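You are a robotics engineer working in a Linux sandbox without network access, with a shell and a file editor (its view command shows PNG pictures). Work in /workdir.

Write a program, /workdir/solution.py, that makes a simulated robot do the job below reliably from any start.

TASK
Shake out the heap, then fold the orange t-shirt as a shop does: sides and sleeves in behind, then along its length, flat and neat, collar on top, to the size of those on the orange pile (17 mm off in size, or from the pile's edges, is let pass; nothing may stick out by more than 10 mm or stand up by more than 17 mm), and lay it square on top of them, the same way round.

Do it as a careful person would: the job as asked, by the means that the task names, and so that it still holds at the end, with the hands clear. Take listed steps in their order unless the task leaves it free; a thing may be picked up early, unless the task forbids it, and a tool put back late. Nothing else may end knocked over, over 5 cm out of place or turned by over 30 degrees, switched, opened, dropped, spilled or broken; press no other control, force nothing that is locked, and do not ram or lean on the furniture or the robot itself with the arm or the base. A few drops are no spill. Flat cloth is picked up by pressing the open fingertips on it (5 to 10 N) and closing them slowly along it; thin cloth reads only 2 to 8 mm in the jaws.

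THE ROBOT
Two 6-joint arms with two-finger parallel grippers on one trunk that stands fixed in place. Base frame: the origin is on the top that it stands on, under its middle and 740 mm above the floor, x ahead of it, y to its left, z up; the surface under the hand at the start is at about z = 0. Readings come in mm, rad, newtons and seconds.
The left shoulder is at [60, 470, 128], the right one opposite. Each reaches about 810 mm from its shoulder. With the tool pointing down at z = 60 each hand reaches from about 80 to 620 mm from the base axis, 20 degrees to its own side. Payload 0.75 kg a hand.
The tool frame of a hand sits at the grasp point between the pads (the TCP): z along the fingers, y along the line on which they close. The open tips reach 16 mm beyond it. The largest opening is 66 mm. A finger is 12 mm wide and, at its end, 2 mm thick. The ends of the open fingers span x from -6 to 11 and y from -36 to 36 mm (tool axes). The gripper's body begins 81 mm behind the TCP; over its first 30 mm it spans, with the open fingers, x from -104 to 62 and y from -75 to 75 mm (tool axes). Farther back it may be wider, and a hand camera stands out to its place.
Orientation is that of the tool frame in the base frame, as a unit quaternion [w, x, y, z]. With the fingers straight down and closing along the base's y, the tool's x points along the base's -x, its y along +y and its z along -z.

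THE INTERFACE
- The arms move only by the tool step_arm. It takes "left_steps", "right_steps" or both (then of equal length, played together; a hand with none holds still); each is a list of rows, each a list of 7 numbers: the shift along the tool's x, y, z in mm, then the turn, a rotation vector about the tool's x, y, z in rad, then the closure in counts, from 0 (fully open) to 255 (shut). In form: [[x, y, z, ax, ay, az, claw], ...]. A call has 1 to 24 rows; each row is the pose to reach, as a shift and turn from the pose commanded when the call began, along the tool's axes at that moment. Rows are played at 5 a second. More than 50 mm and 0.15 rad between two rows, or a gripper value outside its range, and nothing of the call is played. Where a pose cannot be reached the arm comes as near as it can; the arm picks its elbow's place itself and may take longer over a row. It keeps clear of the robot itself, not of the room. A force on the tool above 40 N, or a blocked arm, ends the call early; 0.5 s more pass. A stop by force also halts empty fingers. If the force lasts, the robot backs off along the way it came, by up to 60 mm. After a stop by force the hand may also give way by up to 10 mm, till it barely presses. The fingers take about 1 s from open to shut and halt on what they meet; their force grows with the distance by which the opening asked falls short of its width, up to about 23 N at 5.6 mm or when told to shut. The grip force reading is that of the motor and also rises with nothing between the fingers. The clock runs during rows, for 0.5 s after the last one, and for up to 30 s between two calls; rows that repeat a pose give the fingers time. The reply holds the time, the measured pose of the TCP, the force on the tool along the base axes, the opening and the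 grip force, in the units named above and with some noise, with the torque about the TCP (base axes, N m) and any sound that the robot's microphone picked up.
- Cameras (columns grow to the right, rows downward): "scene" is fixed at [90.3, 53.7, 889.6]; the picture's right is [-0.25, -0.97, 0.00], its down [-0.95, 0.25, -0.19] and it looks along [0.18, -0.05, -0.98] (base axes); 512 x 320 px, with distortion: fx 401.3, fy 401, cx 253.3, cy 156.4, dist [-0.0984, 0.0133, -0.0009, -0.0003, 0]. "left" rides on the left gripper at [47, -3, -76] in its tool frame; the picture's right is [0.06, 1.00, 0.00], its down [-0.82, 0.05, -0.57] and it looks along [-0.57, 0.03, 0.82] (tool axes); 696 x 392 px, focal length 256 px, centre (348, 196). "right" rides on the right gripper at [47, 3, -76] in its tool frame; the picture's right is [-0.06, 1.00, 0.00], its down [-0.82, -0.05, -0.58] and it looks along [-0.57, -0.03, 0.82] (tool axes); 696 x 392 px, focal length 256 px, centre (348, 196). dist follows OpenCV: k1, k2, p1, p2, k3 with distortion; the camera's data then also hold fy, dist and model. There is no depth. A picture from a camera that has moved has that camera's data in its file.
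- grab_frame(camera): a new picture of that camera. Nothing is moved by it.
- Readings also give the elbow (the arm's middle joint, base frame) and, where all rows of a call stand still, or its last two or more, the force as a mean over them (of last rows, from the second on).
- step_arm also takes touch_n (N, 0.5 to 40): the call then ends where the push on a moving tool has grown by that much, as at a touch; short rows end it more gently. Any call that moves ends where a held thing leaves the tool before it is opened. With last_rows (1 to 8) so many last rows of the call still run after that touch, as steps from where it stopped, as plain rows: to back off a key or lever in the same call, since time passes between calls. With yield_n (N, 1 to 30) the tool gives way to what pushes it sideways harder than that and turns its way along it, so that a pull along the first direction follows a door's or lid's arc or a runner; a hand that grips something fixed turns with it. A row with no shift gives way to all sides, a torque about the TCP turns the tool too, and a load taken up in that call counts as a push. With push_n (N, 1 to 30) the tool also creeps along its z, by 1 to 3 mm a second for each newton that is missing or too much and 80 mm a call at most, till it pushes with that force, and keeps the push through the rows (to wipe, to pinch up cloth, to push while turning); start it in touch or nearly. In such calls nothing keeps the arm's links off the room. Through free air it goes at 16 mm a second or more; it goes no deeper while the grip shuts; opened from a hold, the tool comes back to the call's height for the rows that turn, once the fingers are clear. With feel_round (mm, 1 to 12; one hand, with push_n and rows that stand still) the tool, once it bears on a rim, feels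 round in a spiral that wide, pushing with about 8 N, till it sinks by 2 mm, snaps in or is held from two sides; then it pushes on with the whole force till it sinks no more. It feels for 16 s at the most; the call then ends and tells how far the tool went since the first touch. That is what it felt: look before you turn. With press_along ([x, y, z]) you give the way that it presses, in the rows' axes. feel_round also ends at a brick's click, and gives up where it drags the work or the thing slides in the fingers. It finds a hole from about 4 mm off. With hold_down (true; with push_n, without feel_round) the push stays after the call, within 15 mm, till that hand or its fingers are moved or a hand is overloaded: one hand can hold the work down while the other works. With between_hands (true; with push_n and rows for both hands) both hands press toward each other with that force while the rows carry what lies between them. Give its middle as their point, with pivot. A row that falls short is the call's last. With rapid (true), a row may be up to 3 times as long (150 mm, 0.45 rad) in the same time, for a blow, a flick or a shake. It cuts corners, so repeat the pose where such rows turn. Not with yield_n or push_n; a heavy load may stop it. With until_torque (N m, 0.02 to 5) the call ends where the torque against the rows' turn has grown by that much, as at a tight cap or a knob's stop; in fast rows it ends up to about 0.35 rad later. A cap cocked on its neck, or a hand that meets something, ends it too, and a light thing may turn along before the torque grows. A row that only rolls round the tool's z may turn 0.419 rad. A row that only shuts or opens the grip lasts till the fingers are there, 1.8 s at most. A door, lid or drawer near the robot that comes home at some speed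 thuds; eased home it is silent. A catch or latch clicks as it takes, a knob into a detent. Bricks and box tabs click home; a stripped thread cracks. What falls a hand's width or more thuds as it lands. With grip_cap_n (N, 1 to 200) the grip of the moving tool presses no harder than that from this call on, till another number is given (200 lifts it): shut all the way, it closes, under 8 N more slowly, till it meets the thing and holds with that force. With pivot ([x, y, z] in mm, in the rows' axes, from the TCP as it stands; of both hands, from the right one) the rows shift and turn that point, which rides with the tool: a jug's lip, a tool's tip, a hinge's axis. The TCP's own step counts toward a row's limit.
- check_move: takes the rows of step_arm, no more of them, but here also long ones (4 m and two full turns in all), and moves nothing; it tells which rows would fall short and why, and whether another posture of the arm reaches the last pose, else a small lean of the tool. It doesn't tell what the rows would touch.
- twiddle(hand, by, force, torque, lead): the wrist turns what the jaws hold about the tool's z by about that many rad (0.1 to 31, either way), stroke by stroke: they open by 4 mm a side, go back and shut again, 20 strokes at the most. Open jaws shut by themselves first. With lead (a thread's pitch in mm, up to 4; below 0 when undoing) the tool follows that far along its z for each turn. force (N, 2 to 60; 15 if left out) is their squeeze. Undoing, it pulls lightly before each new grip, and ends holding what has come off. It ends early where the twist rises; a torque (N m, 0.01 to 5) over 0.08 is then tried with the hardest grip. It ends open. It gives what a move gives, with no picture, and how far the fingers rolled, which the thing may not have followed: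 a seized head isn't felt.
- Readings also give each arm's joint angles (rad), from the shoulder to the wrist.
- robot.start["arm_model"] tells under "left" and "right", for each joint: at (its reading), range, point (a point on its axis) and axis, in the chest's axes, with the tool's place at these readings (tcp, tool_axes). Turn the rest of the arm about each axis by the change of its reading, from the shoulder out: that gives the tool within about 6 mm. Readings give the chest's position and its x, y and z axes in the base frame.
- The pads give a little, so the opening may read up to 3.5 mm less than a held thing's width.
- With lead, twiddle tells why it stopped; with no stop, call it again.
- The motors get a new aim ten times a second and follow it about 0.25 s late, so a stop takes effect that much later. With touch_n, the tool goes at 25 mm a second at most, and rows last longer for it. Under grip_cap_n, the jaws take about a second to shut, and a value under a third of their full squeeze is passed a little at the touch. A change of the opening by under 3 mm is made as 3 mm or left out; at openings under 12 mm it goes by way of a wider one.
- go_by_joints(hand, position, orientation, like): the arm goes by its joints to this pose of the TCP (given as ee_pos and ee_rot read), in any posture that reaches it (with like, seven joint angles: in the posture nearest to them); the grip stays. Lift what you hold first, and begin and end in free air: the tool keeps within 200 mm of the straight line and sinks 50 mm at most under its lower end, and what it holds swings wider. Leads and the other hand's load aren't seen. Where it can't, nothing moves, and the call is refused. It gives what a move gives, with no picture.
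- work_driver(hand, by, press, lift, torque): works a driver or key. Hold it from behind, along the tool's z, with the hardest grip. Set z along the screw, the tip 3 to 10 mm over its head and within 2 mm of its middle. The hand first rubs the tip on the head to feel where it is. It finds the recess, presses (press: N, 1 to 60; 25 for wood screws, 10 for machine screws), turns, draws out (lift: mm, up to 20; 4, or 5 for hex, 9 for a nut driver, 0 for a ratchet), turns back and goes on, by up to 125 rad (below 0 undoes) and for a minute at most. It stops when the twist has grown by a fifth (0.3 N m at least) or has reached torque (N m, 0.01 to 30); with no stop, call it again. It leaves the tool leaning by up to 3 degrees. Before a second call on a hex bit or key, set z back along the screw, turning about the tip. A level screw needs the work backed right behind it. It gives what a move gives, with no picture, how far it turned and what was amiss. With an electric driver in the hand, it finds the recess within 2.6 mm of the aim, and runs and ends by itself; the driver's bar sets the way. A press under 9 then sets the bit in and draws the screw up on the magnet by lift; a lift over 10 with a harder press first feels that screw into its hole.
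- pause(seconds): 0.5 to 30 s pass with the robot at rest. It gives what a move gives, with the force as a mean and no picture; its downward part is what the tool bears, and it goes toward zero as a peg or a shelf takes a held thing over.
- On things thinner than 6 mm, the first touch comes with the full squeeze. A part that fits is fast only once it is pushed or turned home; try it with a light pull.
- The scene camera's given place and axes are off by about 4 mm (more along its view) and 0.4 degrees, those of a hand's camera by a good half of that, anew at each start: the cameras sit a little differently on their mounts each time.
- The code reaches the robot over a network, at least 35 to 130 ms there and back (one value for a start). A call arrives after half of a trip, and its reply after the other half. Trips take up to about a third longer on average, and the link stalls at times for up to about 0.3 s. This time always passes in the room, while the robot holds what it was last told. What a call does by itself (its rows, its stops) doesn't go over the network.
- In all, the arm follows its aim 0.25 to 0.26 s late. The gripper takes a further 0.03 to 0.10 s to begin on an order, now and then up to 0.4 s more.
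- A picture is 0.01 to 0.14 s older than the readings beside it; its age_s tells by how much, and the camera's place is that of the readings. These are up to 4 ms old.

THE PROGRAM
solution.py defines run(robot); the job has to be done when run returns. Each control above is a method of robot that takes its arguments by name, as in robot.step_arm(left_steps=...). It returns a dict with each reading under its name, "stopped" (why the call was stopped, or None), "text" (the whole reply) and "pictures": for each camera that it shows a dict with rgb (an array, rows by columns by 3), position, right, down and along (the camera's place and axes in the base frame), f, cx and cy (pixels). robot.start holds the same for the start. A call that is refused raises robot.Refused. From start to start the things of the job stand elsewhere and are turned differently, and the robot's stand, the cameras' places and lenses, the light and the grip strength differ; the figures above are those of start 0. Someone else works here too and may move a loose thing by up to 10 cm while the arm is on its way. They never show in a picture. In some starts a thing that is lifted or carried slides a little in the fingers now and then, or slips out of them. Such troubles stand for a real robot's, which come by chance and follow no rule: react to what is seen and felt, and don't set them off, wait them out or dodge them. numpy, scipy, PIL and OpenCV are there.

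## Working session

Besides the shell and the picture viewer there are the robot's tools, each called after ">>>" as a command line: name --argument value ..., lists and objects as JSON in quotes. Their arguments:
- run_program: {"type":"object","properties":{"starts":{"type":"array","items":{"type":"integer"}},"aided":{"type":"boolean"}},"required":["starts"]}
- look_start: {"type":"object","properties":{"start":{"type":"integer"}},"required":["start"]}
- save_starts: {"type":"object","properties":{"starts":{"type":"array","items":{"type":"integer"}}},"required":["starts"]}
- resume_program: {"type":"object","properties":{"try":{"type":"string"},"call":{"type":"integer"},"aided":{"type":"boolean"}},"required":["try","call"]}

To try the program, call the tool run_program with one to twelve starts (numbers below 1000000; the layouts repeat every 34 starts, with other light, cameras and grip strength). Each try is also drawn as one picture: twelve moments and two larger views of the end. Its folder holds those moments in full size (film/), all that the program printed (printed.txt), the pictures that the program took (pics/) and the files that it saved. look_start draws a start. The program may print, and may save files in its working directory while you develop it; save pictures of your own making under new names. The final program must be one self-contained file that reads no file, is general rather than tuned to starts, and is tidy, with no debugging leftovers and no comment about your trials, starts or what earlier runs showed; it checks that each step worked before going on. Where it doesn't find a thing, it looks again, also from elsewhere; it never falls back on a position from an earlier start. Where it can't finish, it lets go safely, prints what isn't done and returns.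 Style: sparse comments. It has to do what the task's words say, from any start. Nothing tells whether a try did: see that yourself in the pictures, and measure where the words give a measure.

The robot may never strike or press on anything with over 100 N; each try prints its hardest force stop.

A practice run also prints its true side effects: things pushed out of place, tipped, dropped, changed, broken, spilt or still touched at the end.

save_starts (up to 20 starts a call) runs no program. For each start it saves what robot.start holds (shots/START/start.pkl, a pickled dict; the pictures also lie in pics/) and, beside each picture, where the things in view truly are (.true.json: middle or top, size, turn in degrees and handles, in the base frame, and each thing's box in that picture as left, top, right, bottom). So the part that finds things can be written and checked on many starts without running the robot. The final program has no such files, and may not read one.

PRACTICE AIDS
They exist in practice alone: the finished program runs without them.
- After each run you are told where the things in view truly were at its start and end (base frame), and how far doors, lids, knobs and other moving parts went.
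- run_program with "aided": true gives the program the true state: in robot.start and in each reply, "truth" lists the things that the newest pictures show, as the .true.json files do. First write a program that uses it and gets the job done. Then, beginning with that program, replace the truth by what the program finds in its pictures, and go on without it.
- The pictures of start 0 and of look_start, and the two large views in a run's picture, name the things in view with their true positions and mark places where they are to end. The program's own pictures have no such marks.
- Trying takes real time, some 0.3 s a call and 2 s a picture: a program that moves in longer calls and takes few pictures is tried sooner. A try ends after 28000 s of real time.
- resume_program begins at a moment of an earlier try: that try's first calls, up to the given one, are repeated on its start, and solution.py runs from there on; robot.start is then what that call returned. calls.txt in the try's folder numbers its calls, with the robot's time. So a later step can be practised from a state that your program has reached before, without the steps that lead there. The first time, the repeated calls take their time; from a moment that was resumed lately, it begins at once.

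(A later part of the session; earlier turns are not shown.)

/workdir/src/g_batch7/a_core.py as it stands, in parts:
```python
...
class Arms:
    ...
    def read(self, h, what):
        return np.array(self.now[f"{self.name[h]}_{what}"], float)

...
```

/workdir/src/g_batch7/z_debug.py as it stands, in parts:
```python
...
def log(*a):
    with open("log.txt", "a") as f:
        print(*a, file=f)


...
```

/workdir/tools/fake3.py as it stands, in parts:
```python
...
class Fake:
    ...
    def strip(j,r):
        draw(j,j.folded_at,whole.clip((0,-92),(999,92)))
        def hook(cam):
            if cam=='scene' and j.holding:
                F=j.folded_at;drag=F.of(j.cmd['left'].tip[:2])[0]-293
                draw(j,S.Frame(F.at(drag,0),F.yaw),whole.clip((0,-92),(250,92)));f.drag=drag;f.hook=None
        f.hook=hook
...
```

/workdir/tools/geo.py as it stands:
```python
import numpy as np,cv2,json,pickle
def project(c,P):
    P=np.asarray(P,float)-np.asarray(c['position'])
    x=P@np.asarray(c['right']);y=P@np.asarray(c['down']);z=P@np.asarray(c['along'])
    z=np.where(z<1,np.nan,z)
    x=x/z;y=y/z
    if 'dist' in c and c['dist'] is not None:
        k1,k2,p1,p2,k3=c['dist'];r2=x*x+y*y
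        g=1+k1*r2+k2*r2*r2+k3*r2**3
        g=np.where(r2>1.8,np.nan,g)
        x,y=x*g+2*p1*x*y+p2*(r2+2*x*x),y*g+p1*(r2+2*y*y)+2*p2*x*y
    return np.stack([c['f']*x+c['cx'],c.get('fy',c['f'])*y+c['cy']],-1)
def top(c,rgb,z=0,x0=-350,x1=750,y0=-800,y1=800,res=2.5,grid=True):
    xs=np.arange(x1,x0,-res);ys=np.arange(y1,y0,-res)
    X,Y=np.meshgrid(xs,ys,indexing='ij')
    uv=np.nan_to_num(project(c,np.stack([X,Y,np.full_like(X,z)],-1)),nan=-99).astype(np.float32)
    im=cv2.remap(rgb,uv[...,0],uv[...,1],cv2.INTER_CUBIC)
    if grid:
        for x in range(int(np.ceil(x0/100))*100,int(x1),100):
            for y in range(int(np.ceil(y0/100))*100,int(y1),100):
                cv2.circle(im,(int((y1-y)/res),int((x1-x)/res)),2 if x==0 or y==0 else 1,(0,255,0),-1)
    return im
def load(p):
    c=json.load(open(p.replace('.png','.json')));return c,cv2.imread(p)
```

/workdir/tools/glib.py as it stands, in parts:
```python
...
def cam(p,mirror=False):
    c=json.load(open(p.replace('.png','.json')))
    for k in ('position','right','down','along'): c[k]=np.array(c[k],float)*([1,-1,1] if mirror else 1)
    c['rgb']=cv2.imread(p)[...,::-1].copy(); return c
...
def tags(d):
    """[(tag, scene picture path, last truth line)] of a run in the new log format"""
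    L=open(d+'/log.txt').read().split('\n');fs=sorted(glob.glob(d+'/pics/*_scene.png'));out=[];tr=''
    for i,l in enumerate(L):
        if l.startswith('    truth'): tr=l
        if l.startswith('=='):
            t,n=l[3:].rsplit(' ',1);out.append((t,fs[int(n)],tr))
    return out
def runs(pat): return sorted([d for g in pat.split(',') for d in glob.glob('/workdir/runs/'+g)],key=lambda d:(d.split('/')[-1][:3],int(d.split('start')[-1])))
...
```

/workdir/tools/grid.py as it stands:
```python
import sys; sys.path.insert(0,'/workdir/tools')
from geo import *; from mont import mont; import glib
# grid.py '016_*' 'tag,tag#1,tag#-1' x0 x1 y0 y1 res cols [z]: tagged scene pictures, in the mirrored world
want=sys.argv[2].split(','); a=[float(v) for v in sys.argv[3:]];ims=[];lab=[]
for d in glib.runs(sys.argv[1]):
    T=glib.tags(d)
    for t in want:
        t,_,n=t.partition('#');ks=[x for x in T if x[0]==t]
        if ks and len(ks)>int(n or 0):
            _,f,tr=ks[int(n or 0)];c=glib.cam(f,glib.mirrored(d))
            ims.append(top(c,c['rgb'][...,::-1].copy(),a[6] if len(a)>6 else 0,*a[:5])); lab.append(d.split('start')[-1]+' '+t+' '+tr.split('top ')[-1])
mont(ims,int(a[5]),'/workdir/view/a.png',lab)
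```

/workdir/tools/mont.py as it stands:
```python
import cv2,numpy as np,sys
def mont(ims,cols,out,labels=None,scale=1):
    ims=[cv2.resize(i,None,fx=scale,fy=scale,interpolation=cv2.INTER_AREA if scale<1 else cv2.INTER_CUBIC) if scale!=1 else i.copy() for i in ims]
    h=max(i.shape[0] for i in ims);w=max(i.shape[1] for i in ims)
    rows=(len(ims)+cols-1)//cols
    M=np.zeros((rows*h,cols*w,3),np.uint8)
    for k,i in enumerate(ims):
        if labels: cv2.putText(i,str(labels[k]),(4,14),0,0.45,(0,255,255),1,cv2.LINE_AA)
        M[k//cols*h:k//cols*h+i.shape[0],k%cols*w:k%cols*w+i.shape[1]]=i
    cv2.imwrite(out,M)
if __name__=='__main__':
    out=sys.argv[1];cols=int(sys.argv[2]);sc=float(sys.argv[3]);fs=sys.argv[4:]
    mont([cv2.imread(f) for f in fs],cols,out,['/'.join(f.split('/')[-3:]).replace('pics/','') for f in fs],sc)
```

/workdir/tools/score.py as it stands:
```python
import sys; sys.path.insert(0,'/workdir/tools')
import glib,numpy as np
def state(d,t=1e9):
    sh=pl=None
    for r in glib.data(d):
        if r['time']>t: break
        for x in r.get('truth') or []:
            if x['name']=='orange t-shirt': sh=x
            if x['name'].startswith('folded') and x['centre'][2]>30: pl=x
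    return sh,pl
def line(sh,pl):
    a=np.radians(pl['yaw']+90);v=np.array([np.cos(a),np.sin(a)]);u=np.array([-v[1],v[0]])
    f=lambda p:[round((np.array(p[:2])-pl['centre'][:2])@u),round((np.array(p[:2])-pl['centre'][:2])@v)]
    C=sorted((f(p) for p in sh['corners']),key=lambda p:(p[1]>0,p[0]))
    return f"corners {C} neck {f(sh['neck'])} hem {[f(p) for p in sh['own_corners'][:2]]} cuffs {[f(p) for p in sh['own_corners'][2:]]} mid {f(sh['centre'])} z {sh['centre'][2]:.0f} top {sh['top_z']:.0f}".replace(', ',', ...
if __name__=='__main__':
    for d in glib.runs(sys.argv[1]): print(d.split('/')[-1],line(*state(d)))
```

```bash
cd /workdir && for b in 020 022 024 026; do for d in runs/${b}_*; do echo "${d#runs/} $(grep -h -o -E "'(arc|tuck|roll|sleeve)': (\([^)]*\)|[0-9.]+)" $d/log.txt | tr '\n' ' ') $(grep -h -E '^stack' $d/log.txt | cut -c1-40| tr '\n' ' ')"; done; done; python3 tools/grid.py '022_*,024_*,026_*' 'stack' 60 480 -260 220 1.7 10
```

```text
020_start102 'roll': 58  stack 222 192 [301. -58.] 0.05 tow 0.2 0 stack 224 192 [377. -45.] 0.51 tow -0.0  
020_start103 'roll': 58  stack 222 195 [288. -63.] 0.02 tow -0.8  stack 223 189 [130. -10.] -1.04 tow -0.0 
020_start104 'roll': 58  stack 235 192 [251. -85.] -0.01 tow 0.4  stack 235 190 [317. -75.] 0.38 tow -0.0  
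020_start105 'roll': 58  stack 221 188 [234. -36.] -0.15 tow 0.8  stack 225 189 [370. -37.] 0.61 tow -0.0  
020_start107 'roll': 58  stack 223 202 [301. -31.] 0.02 tow -1.0  stack 231 200 [131.  64.] -1.3 tow -0.0  
020_start110 'roll': 58  stack 224 195 [ 251. -113.] 0.39 tow -0. 
020_start113 'roll': 58  stack 217 200 [302.   3.] -0.04 tow -0.0 stack 223 200 [424.  23.] 0.74 tow -0.0  
020_start114 'roll': 58  stack 219 197 [315. -57.] 0.04 tow -0.8  stack 219 190 [152.  -3.] -1.03 tow -0.0 
020_start119 'roll': 58  stack 218 195 [307. -48.] -0.03 tow 0.6  stack 221 195 [400. -32.] 0.51 tow -0.0  
020_start123 'roll': 58  stack 221 195 [293. -58.] -0.06 tow -0.8 stack 223 192 [141.  14.] -1.15 tow -0.0 
020_start124 'roll': 58  stack 238 221 [119.   9.] -0.38 tow -0.4 
020_start126 'roll': 58  stack 216 182 [171. -11.] 0.26 tow 0.8 1 stack 224 185 [390.  -7.] 0.99 tow -0.0  
022_start170 'sleeve': (26, 0) 'roll': 26 'arc': 1.0  stack 239 197 [219.  90.] -2.92 
022_start171 'sleeve': (26, 0) 'roll': 26 'arc': 1.0  
022_start172 'sleeve': (26, 0) 'roll': 26 'arc': 1.0  stack 240 205 [224.  84.] -2.84 
022_start173 'sleeve': (26, 12) 'roll': 20 'arc': 1.5  stack 236 204 [307.  11.] -3.04 
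022_start174 'sleeve': (26, 0) 'roll': 26 'arc': 1.0  stack 245 205 [234. 140.] -3.05 
022_start177 'sleeve': (26, 0) 'roll': 26 'arc': 1.5  
022_start180 'sleeve': (26, 0) 'roll': 32 'arc': 1.0  stack 246 181 [195.  67.] -2.7 
022_start182 'sleeve': (26, 0) 'roll': 32 'arc': 1.0  stack 236 188 [225.  14.] -2.96 
022_start191 'sleeve': (26, 0) 'roll': 20 'arc': 1.0  
022_start195 'sleeve': (26, 12) 'roll': 26 'arc': 1.5  stack 233 213 [160. 174.] -2.94 
022_start198 'sleeve': (26, 12) 'roll': 26 'arc': 1.0  
022_start202 'sleeve': (26, 0) 'roll': 26 'arc': 1.0  
024_start204 'sleeve': (26, 12) 'roll': 26 'arc': 1.5 'tuck': 0.6  stack 227 181 [233. 117.] -2.73 
024_start205 'sleeve': (26, 12) 'roll': 26 'arc': 2.0 'tuck': 0.6  
024_start206 'sleeve': (26, 12) 'roll': 26 'arc': 1.5 'tuck': 0.6  
024_start208 'sleeve': (26, 12) 'roll': 26 'arc': 1.5 'tuck': 0.6  
024_start209 'sleeve': (26, 12) 'roll': 26 'arc': 2.0 'tuck': 0.6  
024_start211 'sleeve': (26, 12) 'roll': 26 'arc': 1.5 'tuck': 0.6  
024_start212 'sleeve': (26, 12) 'roll': 26 'arc': 2.0 'tuck': 0.6  
024_start214 'sleeve': (26, 12) 'roll': 26 'arc': 1.5 'tuck': 0.6  
024_start216 'sleeve': (26, 12) 'roll': 26 'arc': 1.5 'tuck': 0.6  stack 231 165 [252.  48.] -3.01 
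024_start221 'sleeve': (26, 12) 'roll': 26 'arc': 2.0 'tuck': 0.6  
024_start229 'sleeve': (26, 12) 'roll': 26 'arc': 1.5 'tuck': 0.9  
024_start232 'sleeve': (26, 12) 'roll': 26 'arc': 1.5 'tuck': 0.9  
026_start476 'sleeve': (26, 12) 'roll': 26 'arc': 1.5 'tuck': 0.6  stack 227 193 [257.  83.] -2.95 
026_start477 'sleeve': (26, 12) 'roll': 26 'arc': 1.5 'tuck': 0.6  
026_start478 'sleeve': (26, 12) 'roll': 26 'arc': 1.5 'tuck': 0.6  stack 235 174 [238. 120.] -2.92 
026_start480 'sleeve': (26, 12) 'roll': 26 'arc': 1.5 'tuck': 0.6  stack 252 198 [232.  66.] -3.03 
026_start481 'sleeve': (26, 12) 'roll': 26 'arc': 1.5 'tuck': 0.6  stack 250 229 [340.   6.] 2.91 
026_start483 'sleeve': (26, 12) 'roll': 26 'arc': 1.5 'tuck': 0.6  stack 237 211 [195. -38.] -2.94 
026_start484 'sleeve': (26, 12) 'roll': 26 'arc': 2.0 'tuck': 0.6  
026_start488 'sleeve': (26, 12) 'roll': 26 'arc': 2.0 'tuck': 0.6  stack 222 198 [263.  43.] -3.0 
026_start498 'sleeve': (26, 12) 'roll': 26 'arc': 1.5 'tuck': 0.6  stack 250 174 [ 148. -115.] -3.04 
026_start501 'sleeve': (26, 12) 'roll': 26 'arc': 1.5 'tuck': 0.6  stack 236 191 [175. 157.] -2.91 
026_start502 'sleeve': (26, 12) 'roll': 26 'arc': 1.5 'tuck': 0.9  stack 238 182 [229.  39.] -2.95 
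026_start504 'sleeve': (26, 12) 'roll': 26 'arc': 1.5 'tuck': 0.6  
```

View /workdir/view/a.png

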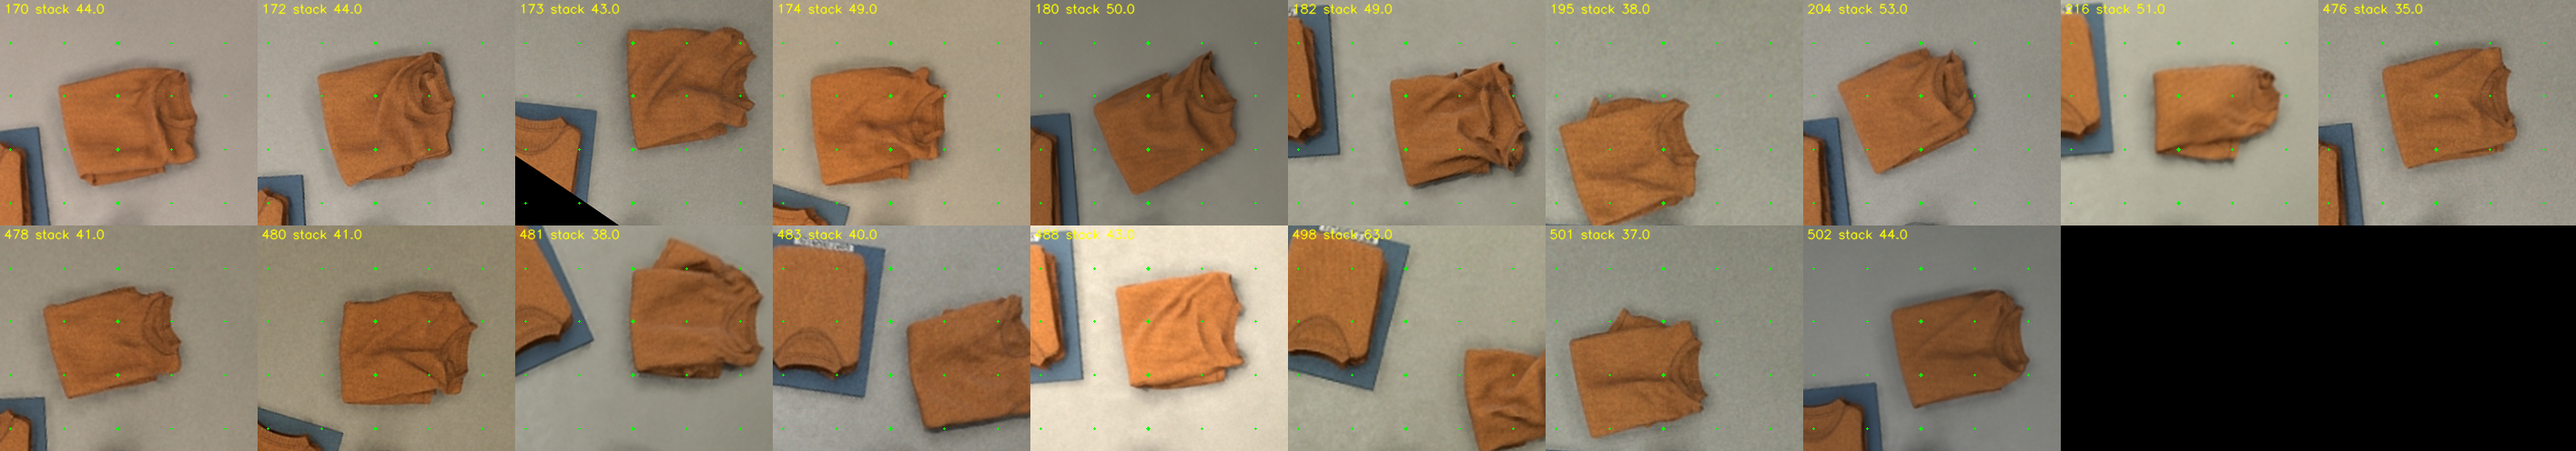

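```bash
cd /workdir && sed -n '/def third_fold/,/^def run/p' src/g_batch2/f_job.py | grep -v DEBUG | cut -c1-220; grep -h '^==' runs/020_start102/log.txt | tr '\n' ' '; echo; grep -h '^==' runs/016_start68/log.txt | tr '\n' ' '
```

```text
    def third_fold(self, F):
        """Draws the strip within reach by its hem and folds that up to the shoulders."""
        view, F, length, width = self.measure(F, 150, 7)
        drag = min(range(90, 251, 20), key=lambda d: self.drag_cost(Frame(F.origin[None], vec(F.yaw)), d)[0])
        sites = hem_sites(*self.corners(view, F, 45, -1, 19), F.u)
        held = {h: F.of(edge - self.offset[h]) for h, (edge, _) in self.grab(view, sites).items()}

        def hem_at(G, s, z, lean):
            return {h: self.aim(h, xyz(G.at(s + held[h][0], held[h][1] - SIDE[h]) + self.offset[h], z),
                                edge_tool(G.yaw + math.pi / 2, -SIDE[h], lean, -0.3)) for h in HANDS}

        back = 105 - drag
        self.move(hem_at(F, min(back + 60, 30), 110, 0.2), hem_at(F, back, 180, 0.2), hem_at(F, back - 15, 150, 0.2))
        G = follow(view, Map([Picture(self.picture("scene"))], 7), F.moved(length), F.moved(length - drag)).moved(-length)
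        fold = length - LENGTH
        flap = fold - VAR["roll"]
        self.move(hem_at(G, fold - 60, 150, 0.1), *[
            hem_at(G, fold + flap * math.sin(a), 34 + (flap - 12) * math.cos(a), -0.5 * math.sin(a)) for a in (0, 0.35, 0.7, 1.05, 1.35)])
        self.settle({h: P.tip for h, P in hem_at(G, fold + flap, 30, 0).items()})
        self.release({h: G.u for h in HANDS}, 34, 36)
        return G.moved(length - LENGTH / 2)

    def shoulder_sites(self, far, near, u):
        """The grips at the two shoulders, shared out so that the hands do not cross on their way to the pile."""
        hands = HANDS if self.room.pile.u[1] > 0 else HANDS[::-1]
        return {h: Site(p, -u, facing, 0.45, width=VAR["width"], lean=VAR["lean"], skew=0.2, scoop=VAR["scoop"])
                for h, p, facing in zip(hands, (far, near), (1, -1))}

    def tow(self, view, F, turn, pull, turn_on, z=0.0):
        """Takes the folded shirt by the middle of its fold, swings that round, draws it along and swings it on."""
        bend = F.towed(turn, pull)
        path = [F.towed(k * turn) for k in (0.25, 0.5, 0.75, 1)] + [bend.towed(k * turn_on) for k in (0, 0.25, 0.5, 0.75, 1)]
        site = min((fold_site(F, facing, z) for facing in (1, -1)), key=lambda site: sum(
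            self.room.strain({"right": fold_site(G, site.facing, z).ways()}).min() for G in (F, *path[1::2], path[-1])))
        if view is None:
            self.offset.update(self.sight(self.room.best({"right": fold_site(path[-1], site.facing, z).ways()})))
        edge, depth = self.grab(view, {"right": site}, 22)["right"]
        (s, t), R = F.of(edge - self.offset["right"]), self.cmd["right"].R
        legs = [{"right": self.aim("right", xyz(G.at(s + depth, t) + self.offset["right"], z + 22), spin("ZY", G.yaw - F.yaw, 0) @ R)} for G in path]
        self.move(*legs)
        self.settle({"right": xyz(legs[-1]["right"].tip, z + 12)})
        self.release({"right": -path[-1].u}, 44, 30)
        return path[-1]

    def bring_round(self, F):
        """Tows the folded shirt to where both hands reach its shoulders. Gives a frame in its middle."""
        turn, pull, turn_on = (a.ravel() for a in np.meshgrid(np.arange(-1.6, 1.7, 0.2), np.arange(0, 200, 30), np.arange(-1.2, 1.3, 0.3)))
        effort = 10 * (abs(turn) + abs(turn_on)) + 0.06 * pull
        sites = self.shoulder_sites(vec(70, 210), vec(-70, 210), Y)
        lifted = {h: leanings(xyz(s.edge - 110 * Y, 270), edge_tool(-math.pi / 2, s.facing, 0, 0.45), 0.3, 0.9) for h, s in sites.items()}
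        corners, hand = [(s, t) for s in (-15, 110, 220) for t in (-92, 92)] + [(-30, 0)], {"right": leanings(vec(0, 20, 20), tool(0))}
        for _ in range(3):
            view, F, length, width = self.measure(F, 60, 15)
            bend = F.towed(turn, pull)
            end = bend.towed(turn_on)
            cost = self.cost(end, corners, sites) + self.cost(end, [], lifted, weight=0.5)
            cost += (effort > 0.1) * (25 + effort + 0.5 * sum(self.cost(G, corners, hand) for G in (F.towed(turn / 2), bend, end)))
            k = cost.argmin()
            if effort[k] < 0.1:
                break
            F = self.tow(view, F, turn[k], pull[k], turn_on[k]).moved(length / 2)
        else:
            return F
        return F.moved(length / 2)

    def sight(self, poses):
        """Holds the empty hands over these poses at the pile; gives by how much each hand's camera sees it shifted."""
        pile = self.room.pile
        self.hover({h: P.but(grip=OPEN) for h, P in poses.items()}, 34)
        shifts = {}
        for h, P in poses.items():
            near = pile.at(*np.clip(pile.of(P.tip[:2]), -PILE[::-1] / 2, PILE[::-1] / 2))
            shifts[h] = fit_pile(Picture(self.picture(h)), pile, near)[0].at(*pile.of(near)) - near
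        self.rise(poses)
        return shifts

    def landing(self, facings):
        """Finds a frame to lay the shirt down in, as near its place on the pile as both hands get, and tries it empty.

        Gives the frame, the poses in which the laying begins and ends, and each hand's offset there."""
        room, ends, starts = self.room, {}, {}
        skew, pitch, lean = (a.ravel() for a in np.meshgrid((-0.2, 0, 0.2), np.arange(0.25, 1.1, 0.2), (0, 0.3, 0.55, 0.8)))
        for h, k in facings.items():
            ends[h] = (np.tile((-70 * k, 186, PILE_TOP + 12), (len(skew), 1)), edge_tool(skew - math.pi / 2, -k, lean, pitch),
                       20 * abs(skew) + 15 * abs(pitch - 0.45) + 20 * abs(lean - VAR["lay"]))
            starts[h] = leanings(vec(-70 * k, 0, 245), edge_tool(-math.pi / 2, -k, 0.2, 0.45), 0.15, 1.5, 10)
        turn, pull = (a.ravel() for a in np.meshgrid(np.linspace(-0.9, 0.9, 13), np.arange(0, 241, 20)))
        frames, via = self.place(LENGTH).towed(turn, -pull), [(0, 0, 40)]
        cost = room.strain(ends, frames, via).min((-1, -2)) + room.strain(starts, frames, ()).min((-1, -2))
        cost += 0.5 * room.strain({h: (tips + (0, 50, 15), R, 0 * c) for h, (tips, R, c) in ends.items()}, frames, ()).min((-1, -2))
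        effort = 0.15 * pull + 40 * abs(turn)
        cost += (effort > 0.1) * (45 + effort + sum((10 - room.free(frames.at(215, t))).clip(0) for t in (-92, 0, 92)))
        for _ in range(4):
            k = cost.argmin()
            F = Frame(frames.origin[k], frames.yaw[k])
            first, last = (room.best({h: F.ways(w) for h, w in ways.items()}, via=by) for ways, by in ((starts, ()), (ends, via)))
            try:
                return F, first, last, self.sight(last)
            except Failed:
                self.rise(HANDS)
                cost[effort <= effort[k] + 4] = np.inf
        raise Failed("the hands do not reach the pile together")

    def place(self, length):
        """The frame of a folded shirt that lies square on the pile."""
        return Frame(self.room.pile.at(0, 5 - length / 2), self.room.pile.yaw - math.pi / 2)

    def transfer(self, F):
        """Lifts the folded shirt by shoulders and hem together and lays it face up on the pile. Gives its frame there and its length."""
        self.find_pile(self.room.pile)
        G, first, last, shifts = self.landing({h: s.facing for h, s in self.shoulder_sites(X, X, Y).items()})
        view, F, length, width = self.measure(F, 60, 15)
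        sites = self.shoulder_sites(*self.corners(view, F, length - 75, 1, VAR["inset"]), F.u)
        grips = self.grab(view, sites, 45)
        held = {h: F.of(edge - depth * F.u - self.offset[h]) for h, (edge, depth) in grips.items()}
        hang, G = np.mean([s for s, _ in held.values()]), G.moved((LENGTH - length) / 2)
        self.move(*[{h: self.aim(h, xyz(P.tip[:2] - s * F.u, z), P.R) for h, P in self.cmd.items()} for s, z in ((40, 130), (110, hang + 85))])
        start, end = (self.room.surface(G.at(s, 0)) for s in (20, hang))

        def laying(k, z):
            return {h: self.aim(h, xyz(G.at(s - (hang + VAR["run"]) * (1 - k**0.8), -t - np.sign(t)) + shifts[h], z),
                                first[h].toward(last[h], k).R) for h, (s, t) in held.items()}

        self.move(*self.swing(self.cmd, laying(0.4, hang + 85)), laying(0, hang + 80))
        self.move(laying(0, start + hang + 8))
        self.settle({h: self.cmd[h].tip for h in HANDS})
        self.laid = True
        self.move(*[laying(k, (start + hang) * (1 - k) + (end + 20) * k) for k in np.linspace(0.06, 0.96, 10)])
        self.settle({h: P.tip for h, P in laying(1, end + 12).items()})
        self.release({h: G.u for h in HANDS}, VAR["open"], 60)
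        return G, length, width

    def swing(self, start, end):
        """Legs that carry and turn the two hands together, as if they held a stick."""
        (a, p), (b, q) = (((P["left"].tip + P["right"].tip) / 2, (P["left"].tip - P["right"].tip)[:2] / 2) for P in (start, end))
        turn, legs = wrap(angle_of(q) - angle_of(p)), []
        for k in (0.2, 0.4, 0.6, 0.8):
            half = unit(turned(p, k * turn)) * (norm(p) + k * (norm(q) - norm(p)))
            legs.append({h: self.aim(h, a + k * (b - a) + SIDE[h] * xyz(half, 0), start[h].toward(end[h], k).R) for h in HANDS})
        return legs + [end]

    def inspect(self):
        """Looks at the pile from above. Gives the outline of all that lies there, as if it were seen by the scene camera."""
        self.park()
        point, pile = self.from_above
        picture = self.overhead("right", point)
        outline = seen(Map([picture], PILE_TOP + 12).outline(pile.origin, 380), "the pile")
        seen_at = outline
        for _ in range(3):
            outline = picture.lifted(seen_at, PILE_TOP + 12, self.room.surface(self.room.pile.at(*pile.of(outline)))[:, None] + 12)
        return self.room.pile.at(*pile.of(outline))

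    def nudge(self, point, inward, by):
        """Pushes an edge that stands out over the pile inward with the open fingers; False if the hand has no room for it."""
        tips, R, cost = Site(point, inward, depth=-8, z=PILE_TOP - 4, skew=0.2).ways()
        ways = {"right": (np.concatenate([tips, tips]), np.concatenate([R, R * (-1, -1, 1)]), np.concatenate([cost, cost + 3]))}
        via = [xyz(by * inward, 0), xyz(-14 * inward, 0), xyz(-14 * inward, 60)]
        if self.room.strain(ways, via=via).min() > 35:
            return False
        pose = self.room.best(ways, via=via)["right"].but(grip=OPEN)
        self.hover({"right": pose.but(by=xyz(-14 * inward, 0))}, 50)
        pile = self.room.pile
        shift = fit_pile(Picture(self.picture("right")), pile, point)[0].at(*pile.of(point)) - point
        for s in (-14, by):
            tip = pose.tip + xyz(shift + s * inward, 0)
            self.move({"right": Pose(tip, pose.R, OPEN), "n": 3})
            self.settle({"right": tip})
        self.move({"right": self.cmd["right"].but(by=xyz(-16 * inward, 10))})
        self.rise(["right"])
        return True

    def square_up(self, F, length, width):
        """Tows the shirt home if it was laid short, then pats in what stands out. Gives how far anything still does."""
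        pile, home = self.room.pile, self.place(length)
        outline = self.inspect()
        if norm(F.origin - home.origin) > 8:
            G = fit_overhang(outline, pile, F, length, width)
            away = G.at(AXLE, 0) - home.at(AXLE, 0)
            turn = np.clip(wrap(angle_of(away) - angle_of(G.u)), -0.3, 0.3) * (norm(away) > 25)
            self.tow(None, G, turn, max(away @ turned(G.u, turn), 0), wrap(home.yaw - G.yaw - turn), PILE_TOP)
            outline = self.inspect()
        for attempt in range(VAR["nudges"] + 1):
            ways = (pile.u, pile.v, -pile.u, -pile.v)
            over = np.array([(outline - pile.at(0, 5)) @ d - size / 2 for d, size in zip(ways, (*FOLDED[::-1],) * 2)])
            most = over.max(1)
            by = np.minimum(most, (most - np.roll(most, 2)) / 2 + 2)
            k = by.argmax()
            if most.max() < 8 or by[k] < 6 or attempt == VAR["nudges"]:
                break
            along = np.clip(np.mean((outline[over[k] > most[k] - 6] - pile.origin) @ left_of(ways[k])), -50, 50)
            middle = pile.at(0, 5) + (FOLDED[1 - k % 2] / 2 + most[k]) * ways[k]
            if not any(self.nudge(middle + a * left_of(ways[k]), -ways[k], by[k]) for a in (along, 0, -60, 60)):
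                break
            outline = self.inspect()
        self.park()
        return most.max()

    def put_down(self):
        """Lowers whatever the hands hold, lets go of it and clears them away."""
        hands, self.holding = [h for h in self.holding if self.opening(h) >= 1.2], set()
        low = {h: self.aim(h, xyz(self.cmd[h].tip, min(self.cmd[h].tip[2], 95)), self.cmd[h].R) for h in hands}
        if low:
            self.go(self.room.apart(low))
        self.go({**{h: self.cmd[h].but(grip=OPEN) for h in HANDS}, "n": 3})
        self.rise(HANDS)
        with contextlib.suppress(Failed):
            self.park()


def run(robot):
== heap 4 == dropped 5 == flat 6 == flat 7 == strip 8 == dragged 9 == stack 10 == towed 11 == stack 12 == ready 14 == lifted 15 == hung 16 == landed 17 == laid 18 == end 19 
== heap 4 == dropped 5 == flat 6 == flat 7 == strip 8 == dragged 9 == stack 11 == hung 12 == landed 13 == laid 14 == end 15 
```

```bash
cd /workdir && python3 tools/score.py '020_*,016_*'; grep -h -E "^held|GRIP" runs/020_start10[2-5]/log.txt | tail -12;  python3 tools/endv.py '020_*' 'landed,laid,over' 9
```

```text
016_start35 corners [[220,-215],[234,-19],[317,-203],[348,-15]] neck [276,-186] hem [[338,-140],[303,-136]] cuffs [[323,-187],[292,-67]] mid [295,-90] z 29 top 105
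016_start36 corners [[-71,-101],[95,-109],[-113,88],[119,80]] neck [20,120] hem [[128,5],[-63,57]] cuffs [[-13,94],[16,16]] mid [13,-15] z 61 top 107
016_start37 corners [[444,-36],[473,-28],[337,151],[444,189]] neck [397,132] hem [[398,172],[465,93]] cuffs [[359,127],[377,92]] mid [416,72] z 28 top 97
016_start38 corners [[-81,-77],[91,-70],[-85,132],[150,117]] neck [-35,128] hem [[146,118],[-52,133]] cuffs [[19,88],[14,64]] mid [5,26] z 58 top 84
016_start39 corners [[-72,-99],[106,-50],[-92,103],[117,132]] neck [-25,89] hem [[90,141],[-69,112]] cuffs [[-75,7],[-22,100]] mid [-5,12] z 62 top 102
016_start41 corners [[347,-142],[151,115],[262,265],[569,78]] neck [460,88] hem [[151,115],[284,217]] cuffs [[491,-21],[347,-128]] mid [395,79] z 8 top 33
016_start45 corners [[221,-36],[191,162],[349,190],[419,7]] neck [406,96] hem [[328,178],[376,24]] cuffs [[326,119],[262,63]] mid [291,73] z 14 top 51
016_start46 corners [[-65,-103],[84,-111],[-105,80],[128,94]] neck [12,110] hem [[-93,58],[111,54]] cuffs [[6,81],[16,32]] mid [11,-4] z 62 top 88
016_start58 corners [[160,423],[205,219],[285,181],[367,455]] neck [269,342] hem [[257,309],[280,186]] cuffs [[318,491],[291,441]] mid [261,381] z 18 top 58
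016_start64 corners [[-29,-114],[160,-95],[-68,63],[128,109]] neck [48,115] hem [[-58,56],[112,53]] cuffs [[56,67],[28,35]] mid [54,-10] z 51 top 85
016_start67 corners [[112,410],[229,450],[241,206],[310,307]] neck [255,369] hem [[206,416],[255,352]] cuffs [[183,383],[172,436]] mid [218,338] z 25 top 71
016_start68 corners [[-64,-95],[92,-119],[-98,100],[89,98]] neck [46,108] hem [[87,35],[-68,67]] cuffs [[5,93],[1,-16]] mid [14,-17] z 67 top 101
020_start102 corners [[-107,-80],[84,-107],[-68,115],[97,88]] neck [19,93] hem [[53,91],[-22,114]] cuffs [[54,7],[-34,5]] mid [4,-6] z 63 top 91
020_start103 corners [[-98,-110],[98,-110],[-95,88],[98,73]] neck [-9,75] hem [[48,87],[-68,82]] cuffs [[25,-13],[-29,4]] mid [-6,-19] z 62 top 86
020_start104 corners [[-126,-123],[92,-76],[-96,71],[65,78]] neck [-12,69] hem [[-5,23],[-74,59]] cuffs [[-21,-31],[75,-62]] mid [-31,-33] z 67 top 102
020_start105 corners [[-63,-91],[113,-94],[-74,69],[103,77]] neck [8,73] hem [[48,59],[-12,64]] cuffs [[61,15],[25,-33]] mid [31,-20] z 70 top 102
020_start107 corners [[-85,-85],[128,-103],[-96,51],[81,85]] neck [-1,64] hem [[33,71],[75,63]] cuffs [[-31,-3],[52,-16]] mid [23,-27] z 65 top 95
020_start110 corners [[-104,-86],[75,-95],[-102,116],[88,115]] neck [6,96] hem [[40,120],[-68,113]] cuffs [[19,15],[-14,-30]] mid [-10,2] z 63 top 90
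020_start113 corners [[-92,-23],[44,-117],[-78,90],[208,29]] neck [17,-39] hem [[39,68],[-47,86]] cuffs [[105,8],[208,22]] mid [52,-6] z 57 top 103
020_start114 corners [[-112,-90],[82,-106],[-89,114],[80,96]] neck [-13,78] hem [[34,80],[-50,107]] cuffs [[28,-7],[-45,8]] mid [-11,-7] z 62 top 92
020_start119 corners [[-65,-76],[104,-92],[-71,77],[82,98]] neck [28,75] hem [[30,94],[114,-70]] cuffs [[33,-13],[-5,-28]] mid [26,-22] z 72 top 111
020_start123 corners [[117,197],[174,292],[336,155],[371,294]] neck [169,241] hem [[237,235],[234,202]] cuffs [[124,210],[169,264]] mid [256,239] z 28 top 111
020_start124 corners [[325,-39],[154,96],[277,267],[409,144]] neck [303,46] hem [[352,128],[292,46]] cuffs [[233,21],[317,58]] mid [289,113] z 13 top 48
020_start126 corners [[-88,193],[-85,5],[84,19],[88,187]] neck [4,179] hem [[10,167],[-44,189]] cuffs [[28,139],[-37,87]] mid [0,97] z 48 top 91
GRIP right op 5.7 in 17 side -2
GRIP right op 1.9 in 16 side 1
GRIP right op 3.4 in 19 side -1
GRIP left op 3.4 in 18 side 0
GRIP right op 3.0 in 14 side -1
GRIP left op 2.3 in 13 side 1
GRIP right op 6.1 in 18 side 0
GRIP left op 4.6 in 15 side -5
GRIP right op 3.8 in 22 side -2
GRIP left op 3.4 in 29 side -3
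GRIP right op 0.0 in 17 side 1
GRIP right op 3.0 in 28 side 5
```

View /workdir/view/a.png

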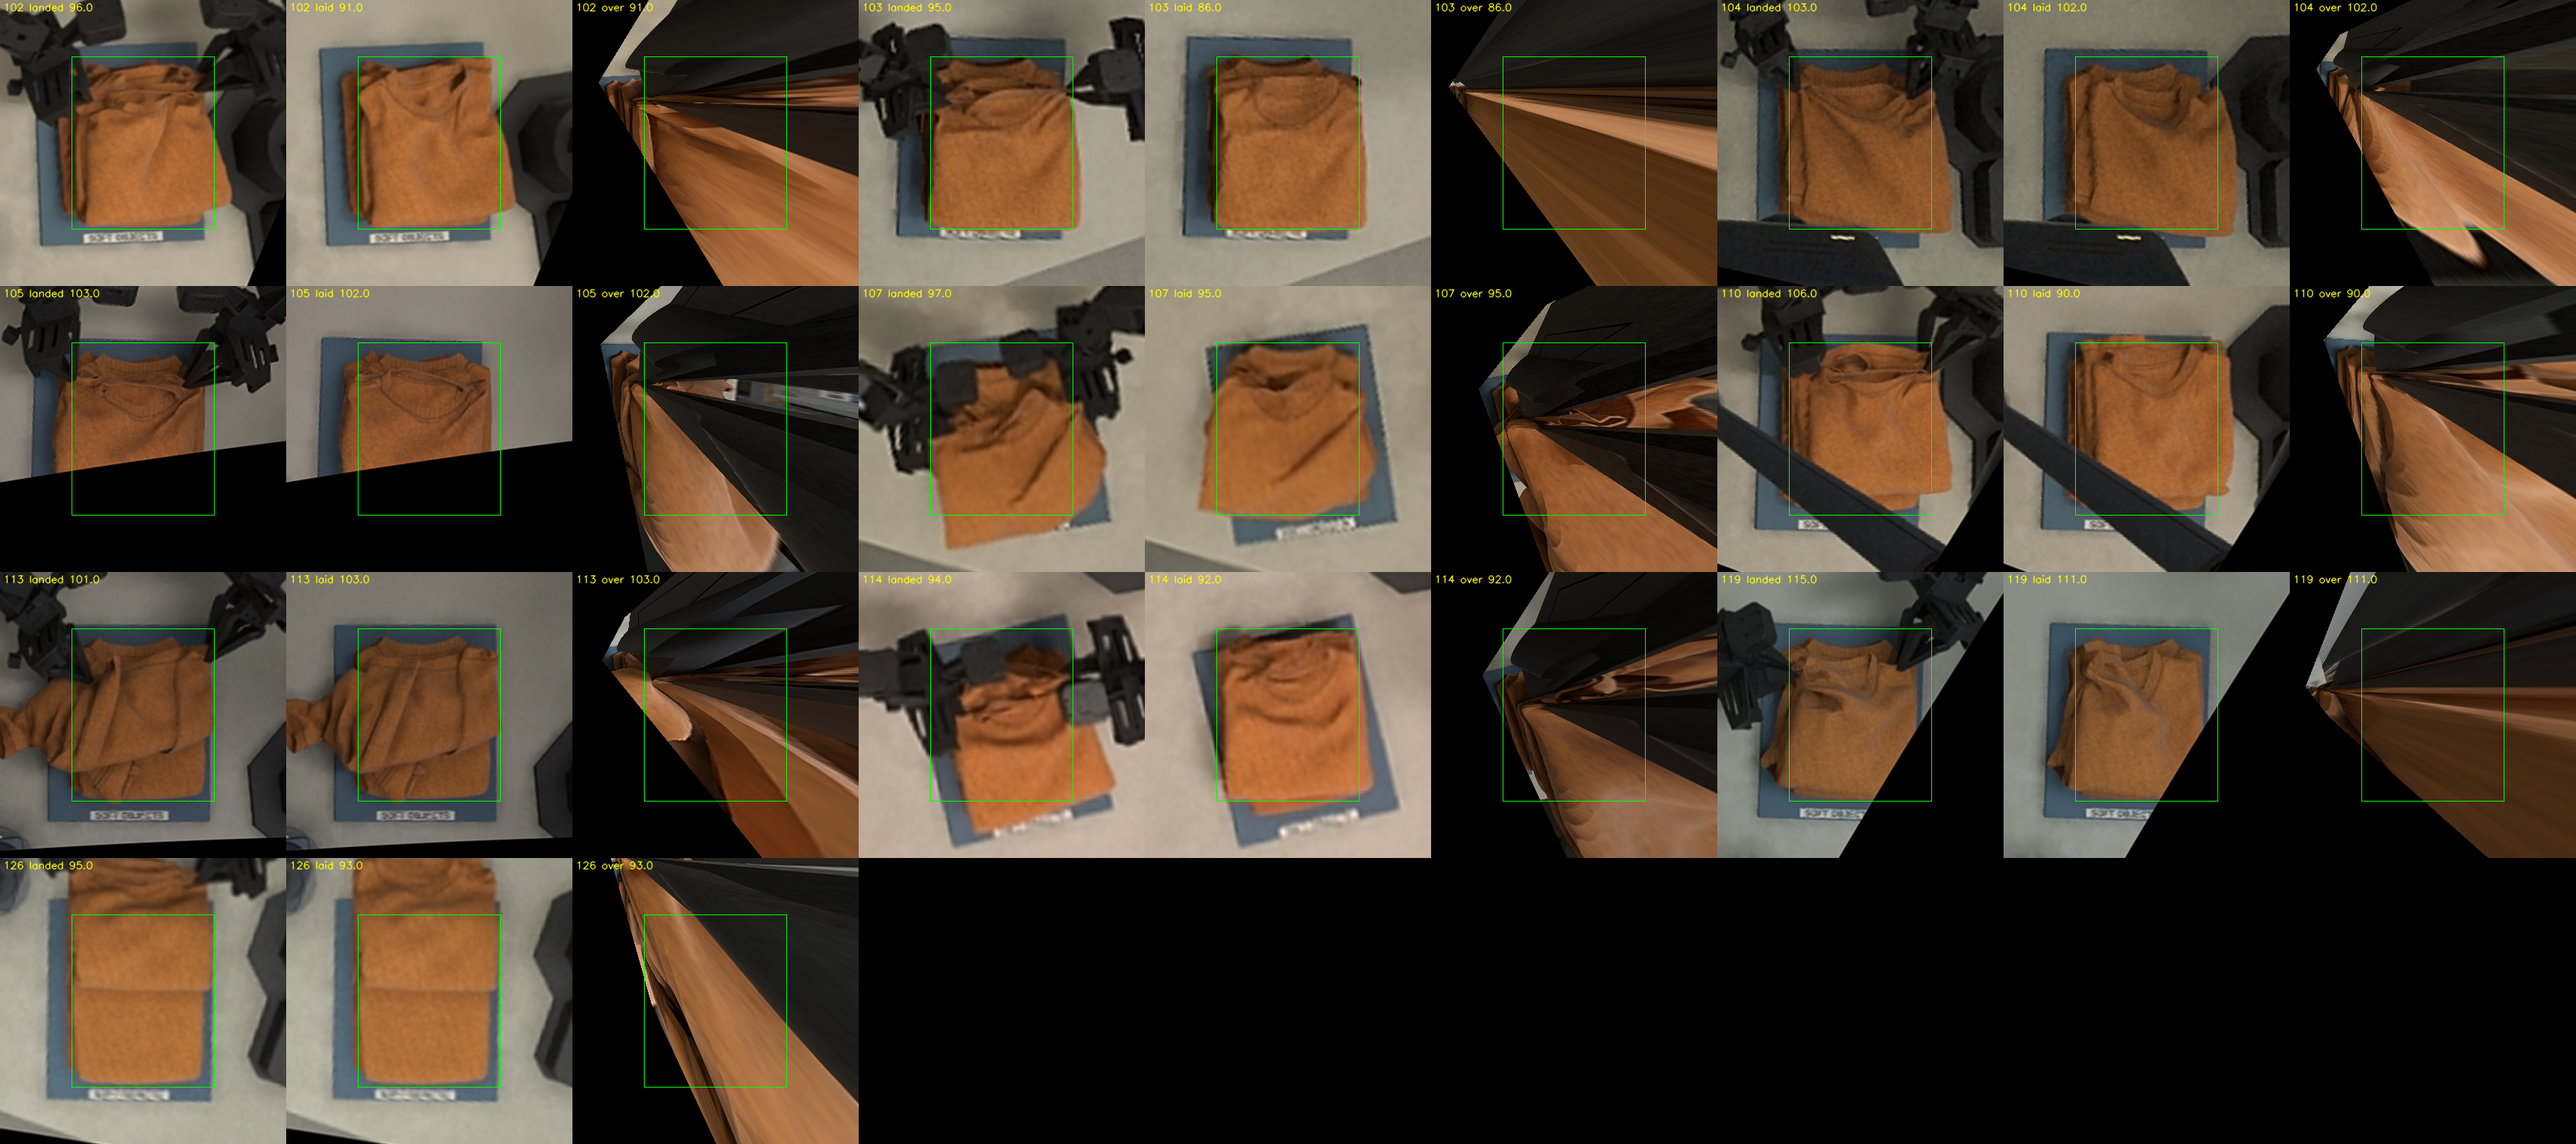

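```bash
cd /workdir && python3 - <<'E'
import sys; sys.path.insert(0,'tools')
from geo import *; from mont import mont; import glib,cv2,glob
ims=[];lab=[]
for d in glib.runs('012_*,011_*'):
    L=open(d+'/log.txt').read().split('\n');tags=[l[3:].strip() for l in L if l.startswith('==')]
    fs=sorted(glob.glob(d+'/pics/*_scene.png'))
    print(d[5:],tags[-6:])
    T=dict(zip(['start']+tags,fs))
    if 'hung by middle' not in T: continue
    for t in T:
        if t.startswith(('fold 2','hung by middle','middle down')) or t=='stack':
            c=glib.cam(T[t]);ims.append(top(c,c['rgb'][...,::-1].copy(),0,20,520,-320,420,1.7));lab.append(d.split('start')[-1]+' '+t)
mont(ims,8,'view/a.png',lab)
E
for d in runs/02[246]_*; do grep -q '== laid' $d/log.txt && echo "${d#runs/} $(grep -h -o -E "'(high|climb|axle)': [0-9.]+" $d/log.txt | tr '\n' ' ')"; done; python3 tools/score.py '022_*,024_*,026_*' | awk '$NF>70 && $NF<100'
```

```text
dir/runs/011_start60 ['hung by cuffs', 'hem down', 'S1 dropped']
dir/runs/011_start94 ['hung by cuffs', 'hem down', 'S1 dropped']
dir/runs/011_start128 ['hung by cuffs', 'hem down', 'S1 dropped']
dir/runs/011_start162 ['hung by cuffs', 'hem down', 'S1 dropped']
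dir/runs/011_start196 ['hem over', 'folded', 'stack hung', 'over pile', 'on pile', 'end']
dir/runs/011_start230 ['hung by cuffs', 'hem down', 'S1 dropped']
dir/runs/011_start264 ['hem over', 'folded', 'stack hung', 'over pile', 'on pile', 'end']
dir/runs/011_start298 ['hem over', 'folded', 'stack hung', 'over pile', 'on pile', 'end']
dir/runs/011_start332 ['hem over', 'folded', 'stack hung', 'over pile', 'on pile', 'end']
dir/runs/011_start366 ['hung by cuffs', 'hem down', 'S1 dropped']
dir/runs/011_start400 ['hung by cuffs', 'hem down', 'S1 dropped']
dir/runs/011_start434 ['hung by cuffs', 'hem down', 'S1 dropped']
dir/runs/012_start60 ['fold 1', 'laid under', 'fold 2', 'hung by middle', 'middle down', 'stack']
dir/runs/012_start94 ['hung by middle', 'middle down', 'stack', 'stack hung', 'on pile', 'end']
dir/runs/012_start128 ['fold 1', 'laid under', 'fold 2', 'hung by middle', 'middle down', 'stack']
dir/runs/012_start162 ['S1 dropped', 'hung by side', 'flat', 'after lab', 'hung by line']
dir/runs/012_start196 ['fold 1', 'laid under', 'fold 2', 'hung by middle', 'middle down', 'stack']
dir/runs/012_start230 ['hung by middle', 'middle down', 'stack', 'stack hung', 'on pile', 'end']
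dir/runs/012_start264 ['fold 1', 'laid under', 'fold 2', 'hung by middle', 'middle down', 'stack']
dir/runs/012_start298 ['fold 1', 'laid under', 'fold 2', 'hung by middle', 'middle down', 'stack']
dir/runs/012_start332 ['fold 1', 'laid under', 'fold 2', 'hung by middle', 'middle down', 'stack']
dir/runs/012_start366 ['hung by side', 'flat', 'after lab', 'hung by line', 'laid under', 'fold 1']
dir/runs/012_start400 ['hung by middle', 'middle down', 'stack', 'stack hung', 'on pile', 'end']
dir/runs/012_start434 ['fold 1', 'laid under', 'fold 2', 'hung by middle', 'middle down', 'stack']
022_start170 'high': 90 
022_start172 'high': 110 
022_start173 'high': 90 
022_start174 'high': 90 
022_start180 'high': 80 
022_start182 'high': 110 
022_start195 'high': 90 
024_start204 'high': 130 'climb': 1.0 
026_start476 'high': 130 'climb': 1.0 
026_start478 'high': 290 'climb': 1.0 
026_start480 'high': 88 'climb': 1.0 
026_start483 'high': 130 'climb': 1.0 
026_start488 'high': 290 'climb': 1.0 
026_start498 'high': 88 'climb': 1.0 
026_start501 'high': 290 'climb': 1.0 
026_start502 'high': 130 'climb': 1.0 
022_start170 corners [[-103,-103],[3,-101],[-116,109],[54,130]] neck [-57,125] hem [[2,72],[-105,64]] cuffs [[-15,32],[-50,80]] mid [-37,11] z 65 top 95
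022_start180 corners [[-97,-80],[41,-70],[-116,143],[44,125]] neck [-73,140] hem [[-8,54],[-52,53]] cuffs [[-84,94],[-54,74]] mid [-37,21] z 65 top 97
022_start195 corners [[-85,-100],[12,-79],[-116,118],[68,125]] neck [-54,122] hem [[31,119],[-56,85]] cuffs [[-110,-23],[13,68]] mid [-28,19] z 64 top 92
024_start204 corners [[-74,-97],[87,-95],[-70,116],[72,93]] neck [-31,122] hem [[18,83],[-59,69]] cuffs [[-53,-29],[-48,24]] mid [-9,-2] z 66 top 96
026_start476 corners [[-69,-97],[98,-96],[-87,104],[101,106]] neck [13,114] hem [[60,93],[-33,76]] cuffs [[-60,41],[39,58]] mid [7,2] z 62 top 82
026_start477 corners [[467,-153],[481,-274],[615,-147],[665,-292]] neck [488,-239] hem [[586,-204],[606,-179]] cuffs [[517,-165],[654,-297]] mid [546,-218] z 33 top 96
026_start478 corners [[-43,-108],[93,-99],[-56,102],[116,94]] neck [21,110] hem [[70,76],[-45,65]] cuffs [[-63,-32],[9,67]] mid [19,-7] z 62 top 94
026_start480 corners [[-81,-98],[88,-117],[-58,122],[105,105]] neck [12,123] hem [[67,56],[-48,52]] cuffs [[-69,43],[92,11]] mid [7,-2] z 62 top 87
026_start483 corners [[-82,-124],[103,-94],[-117,77],[110,107]] neck [45,125] hem [[30,74],[-50,7]] cuffs [[-58,73],[98,5]] mid [10,-5] z 61 top 85
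026_start488 corners [[-72,-108],[106,-121],[-54,104],[148,61]] neck [28,98] hem [[-9,72],[136,17]] cuffs [[89,56],[46,14]] mid [32,-16] z 56 top 82
026_start498 corners [[-74,-95],[101,-110],[-51,147],[179,122]] neck [22,88] hem [[70,-39],[-48,-6]] cuffs [[67,125],[136,113]] mid [33,31] z 55 top 98
026_start501 corners [[-48,-115],[118,-119],[-44,95],[139,88]] neck [51,109] hem [[93,59],[-9,60]] cuffs [[-88,-2],[117,-11]] mid [37,-16] z 55 top 91
026_start502 corners [[-68,-100],[87,-119],[-74,97],[115,75]] neck [24,110] hem [[57,66],[1,40]] cuffs [[-10,47],[95,-33]] mid [15,-12] z 63 top 88
```

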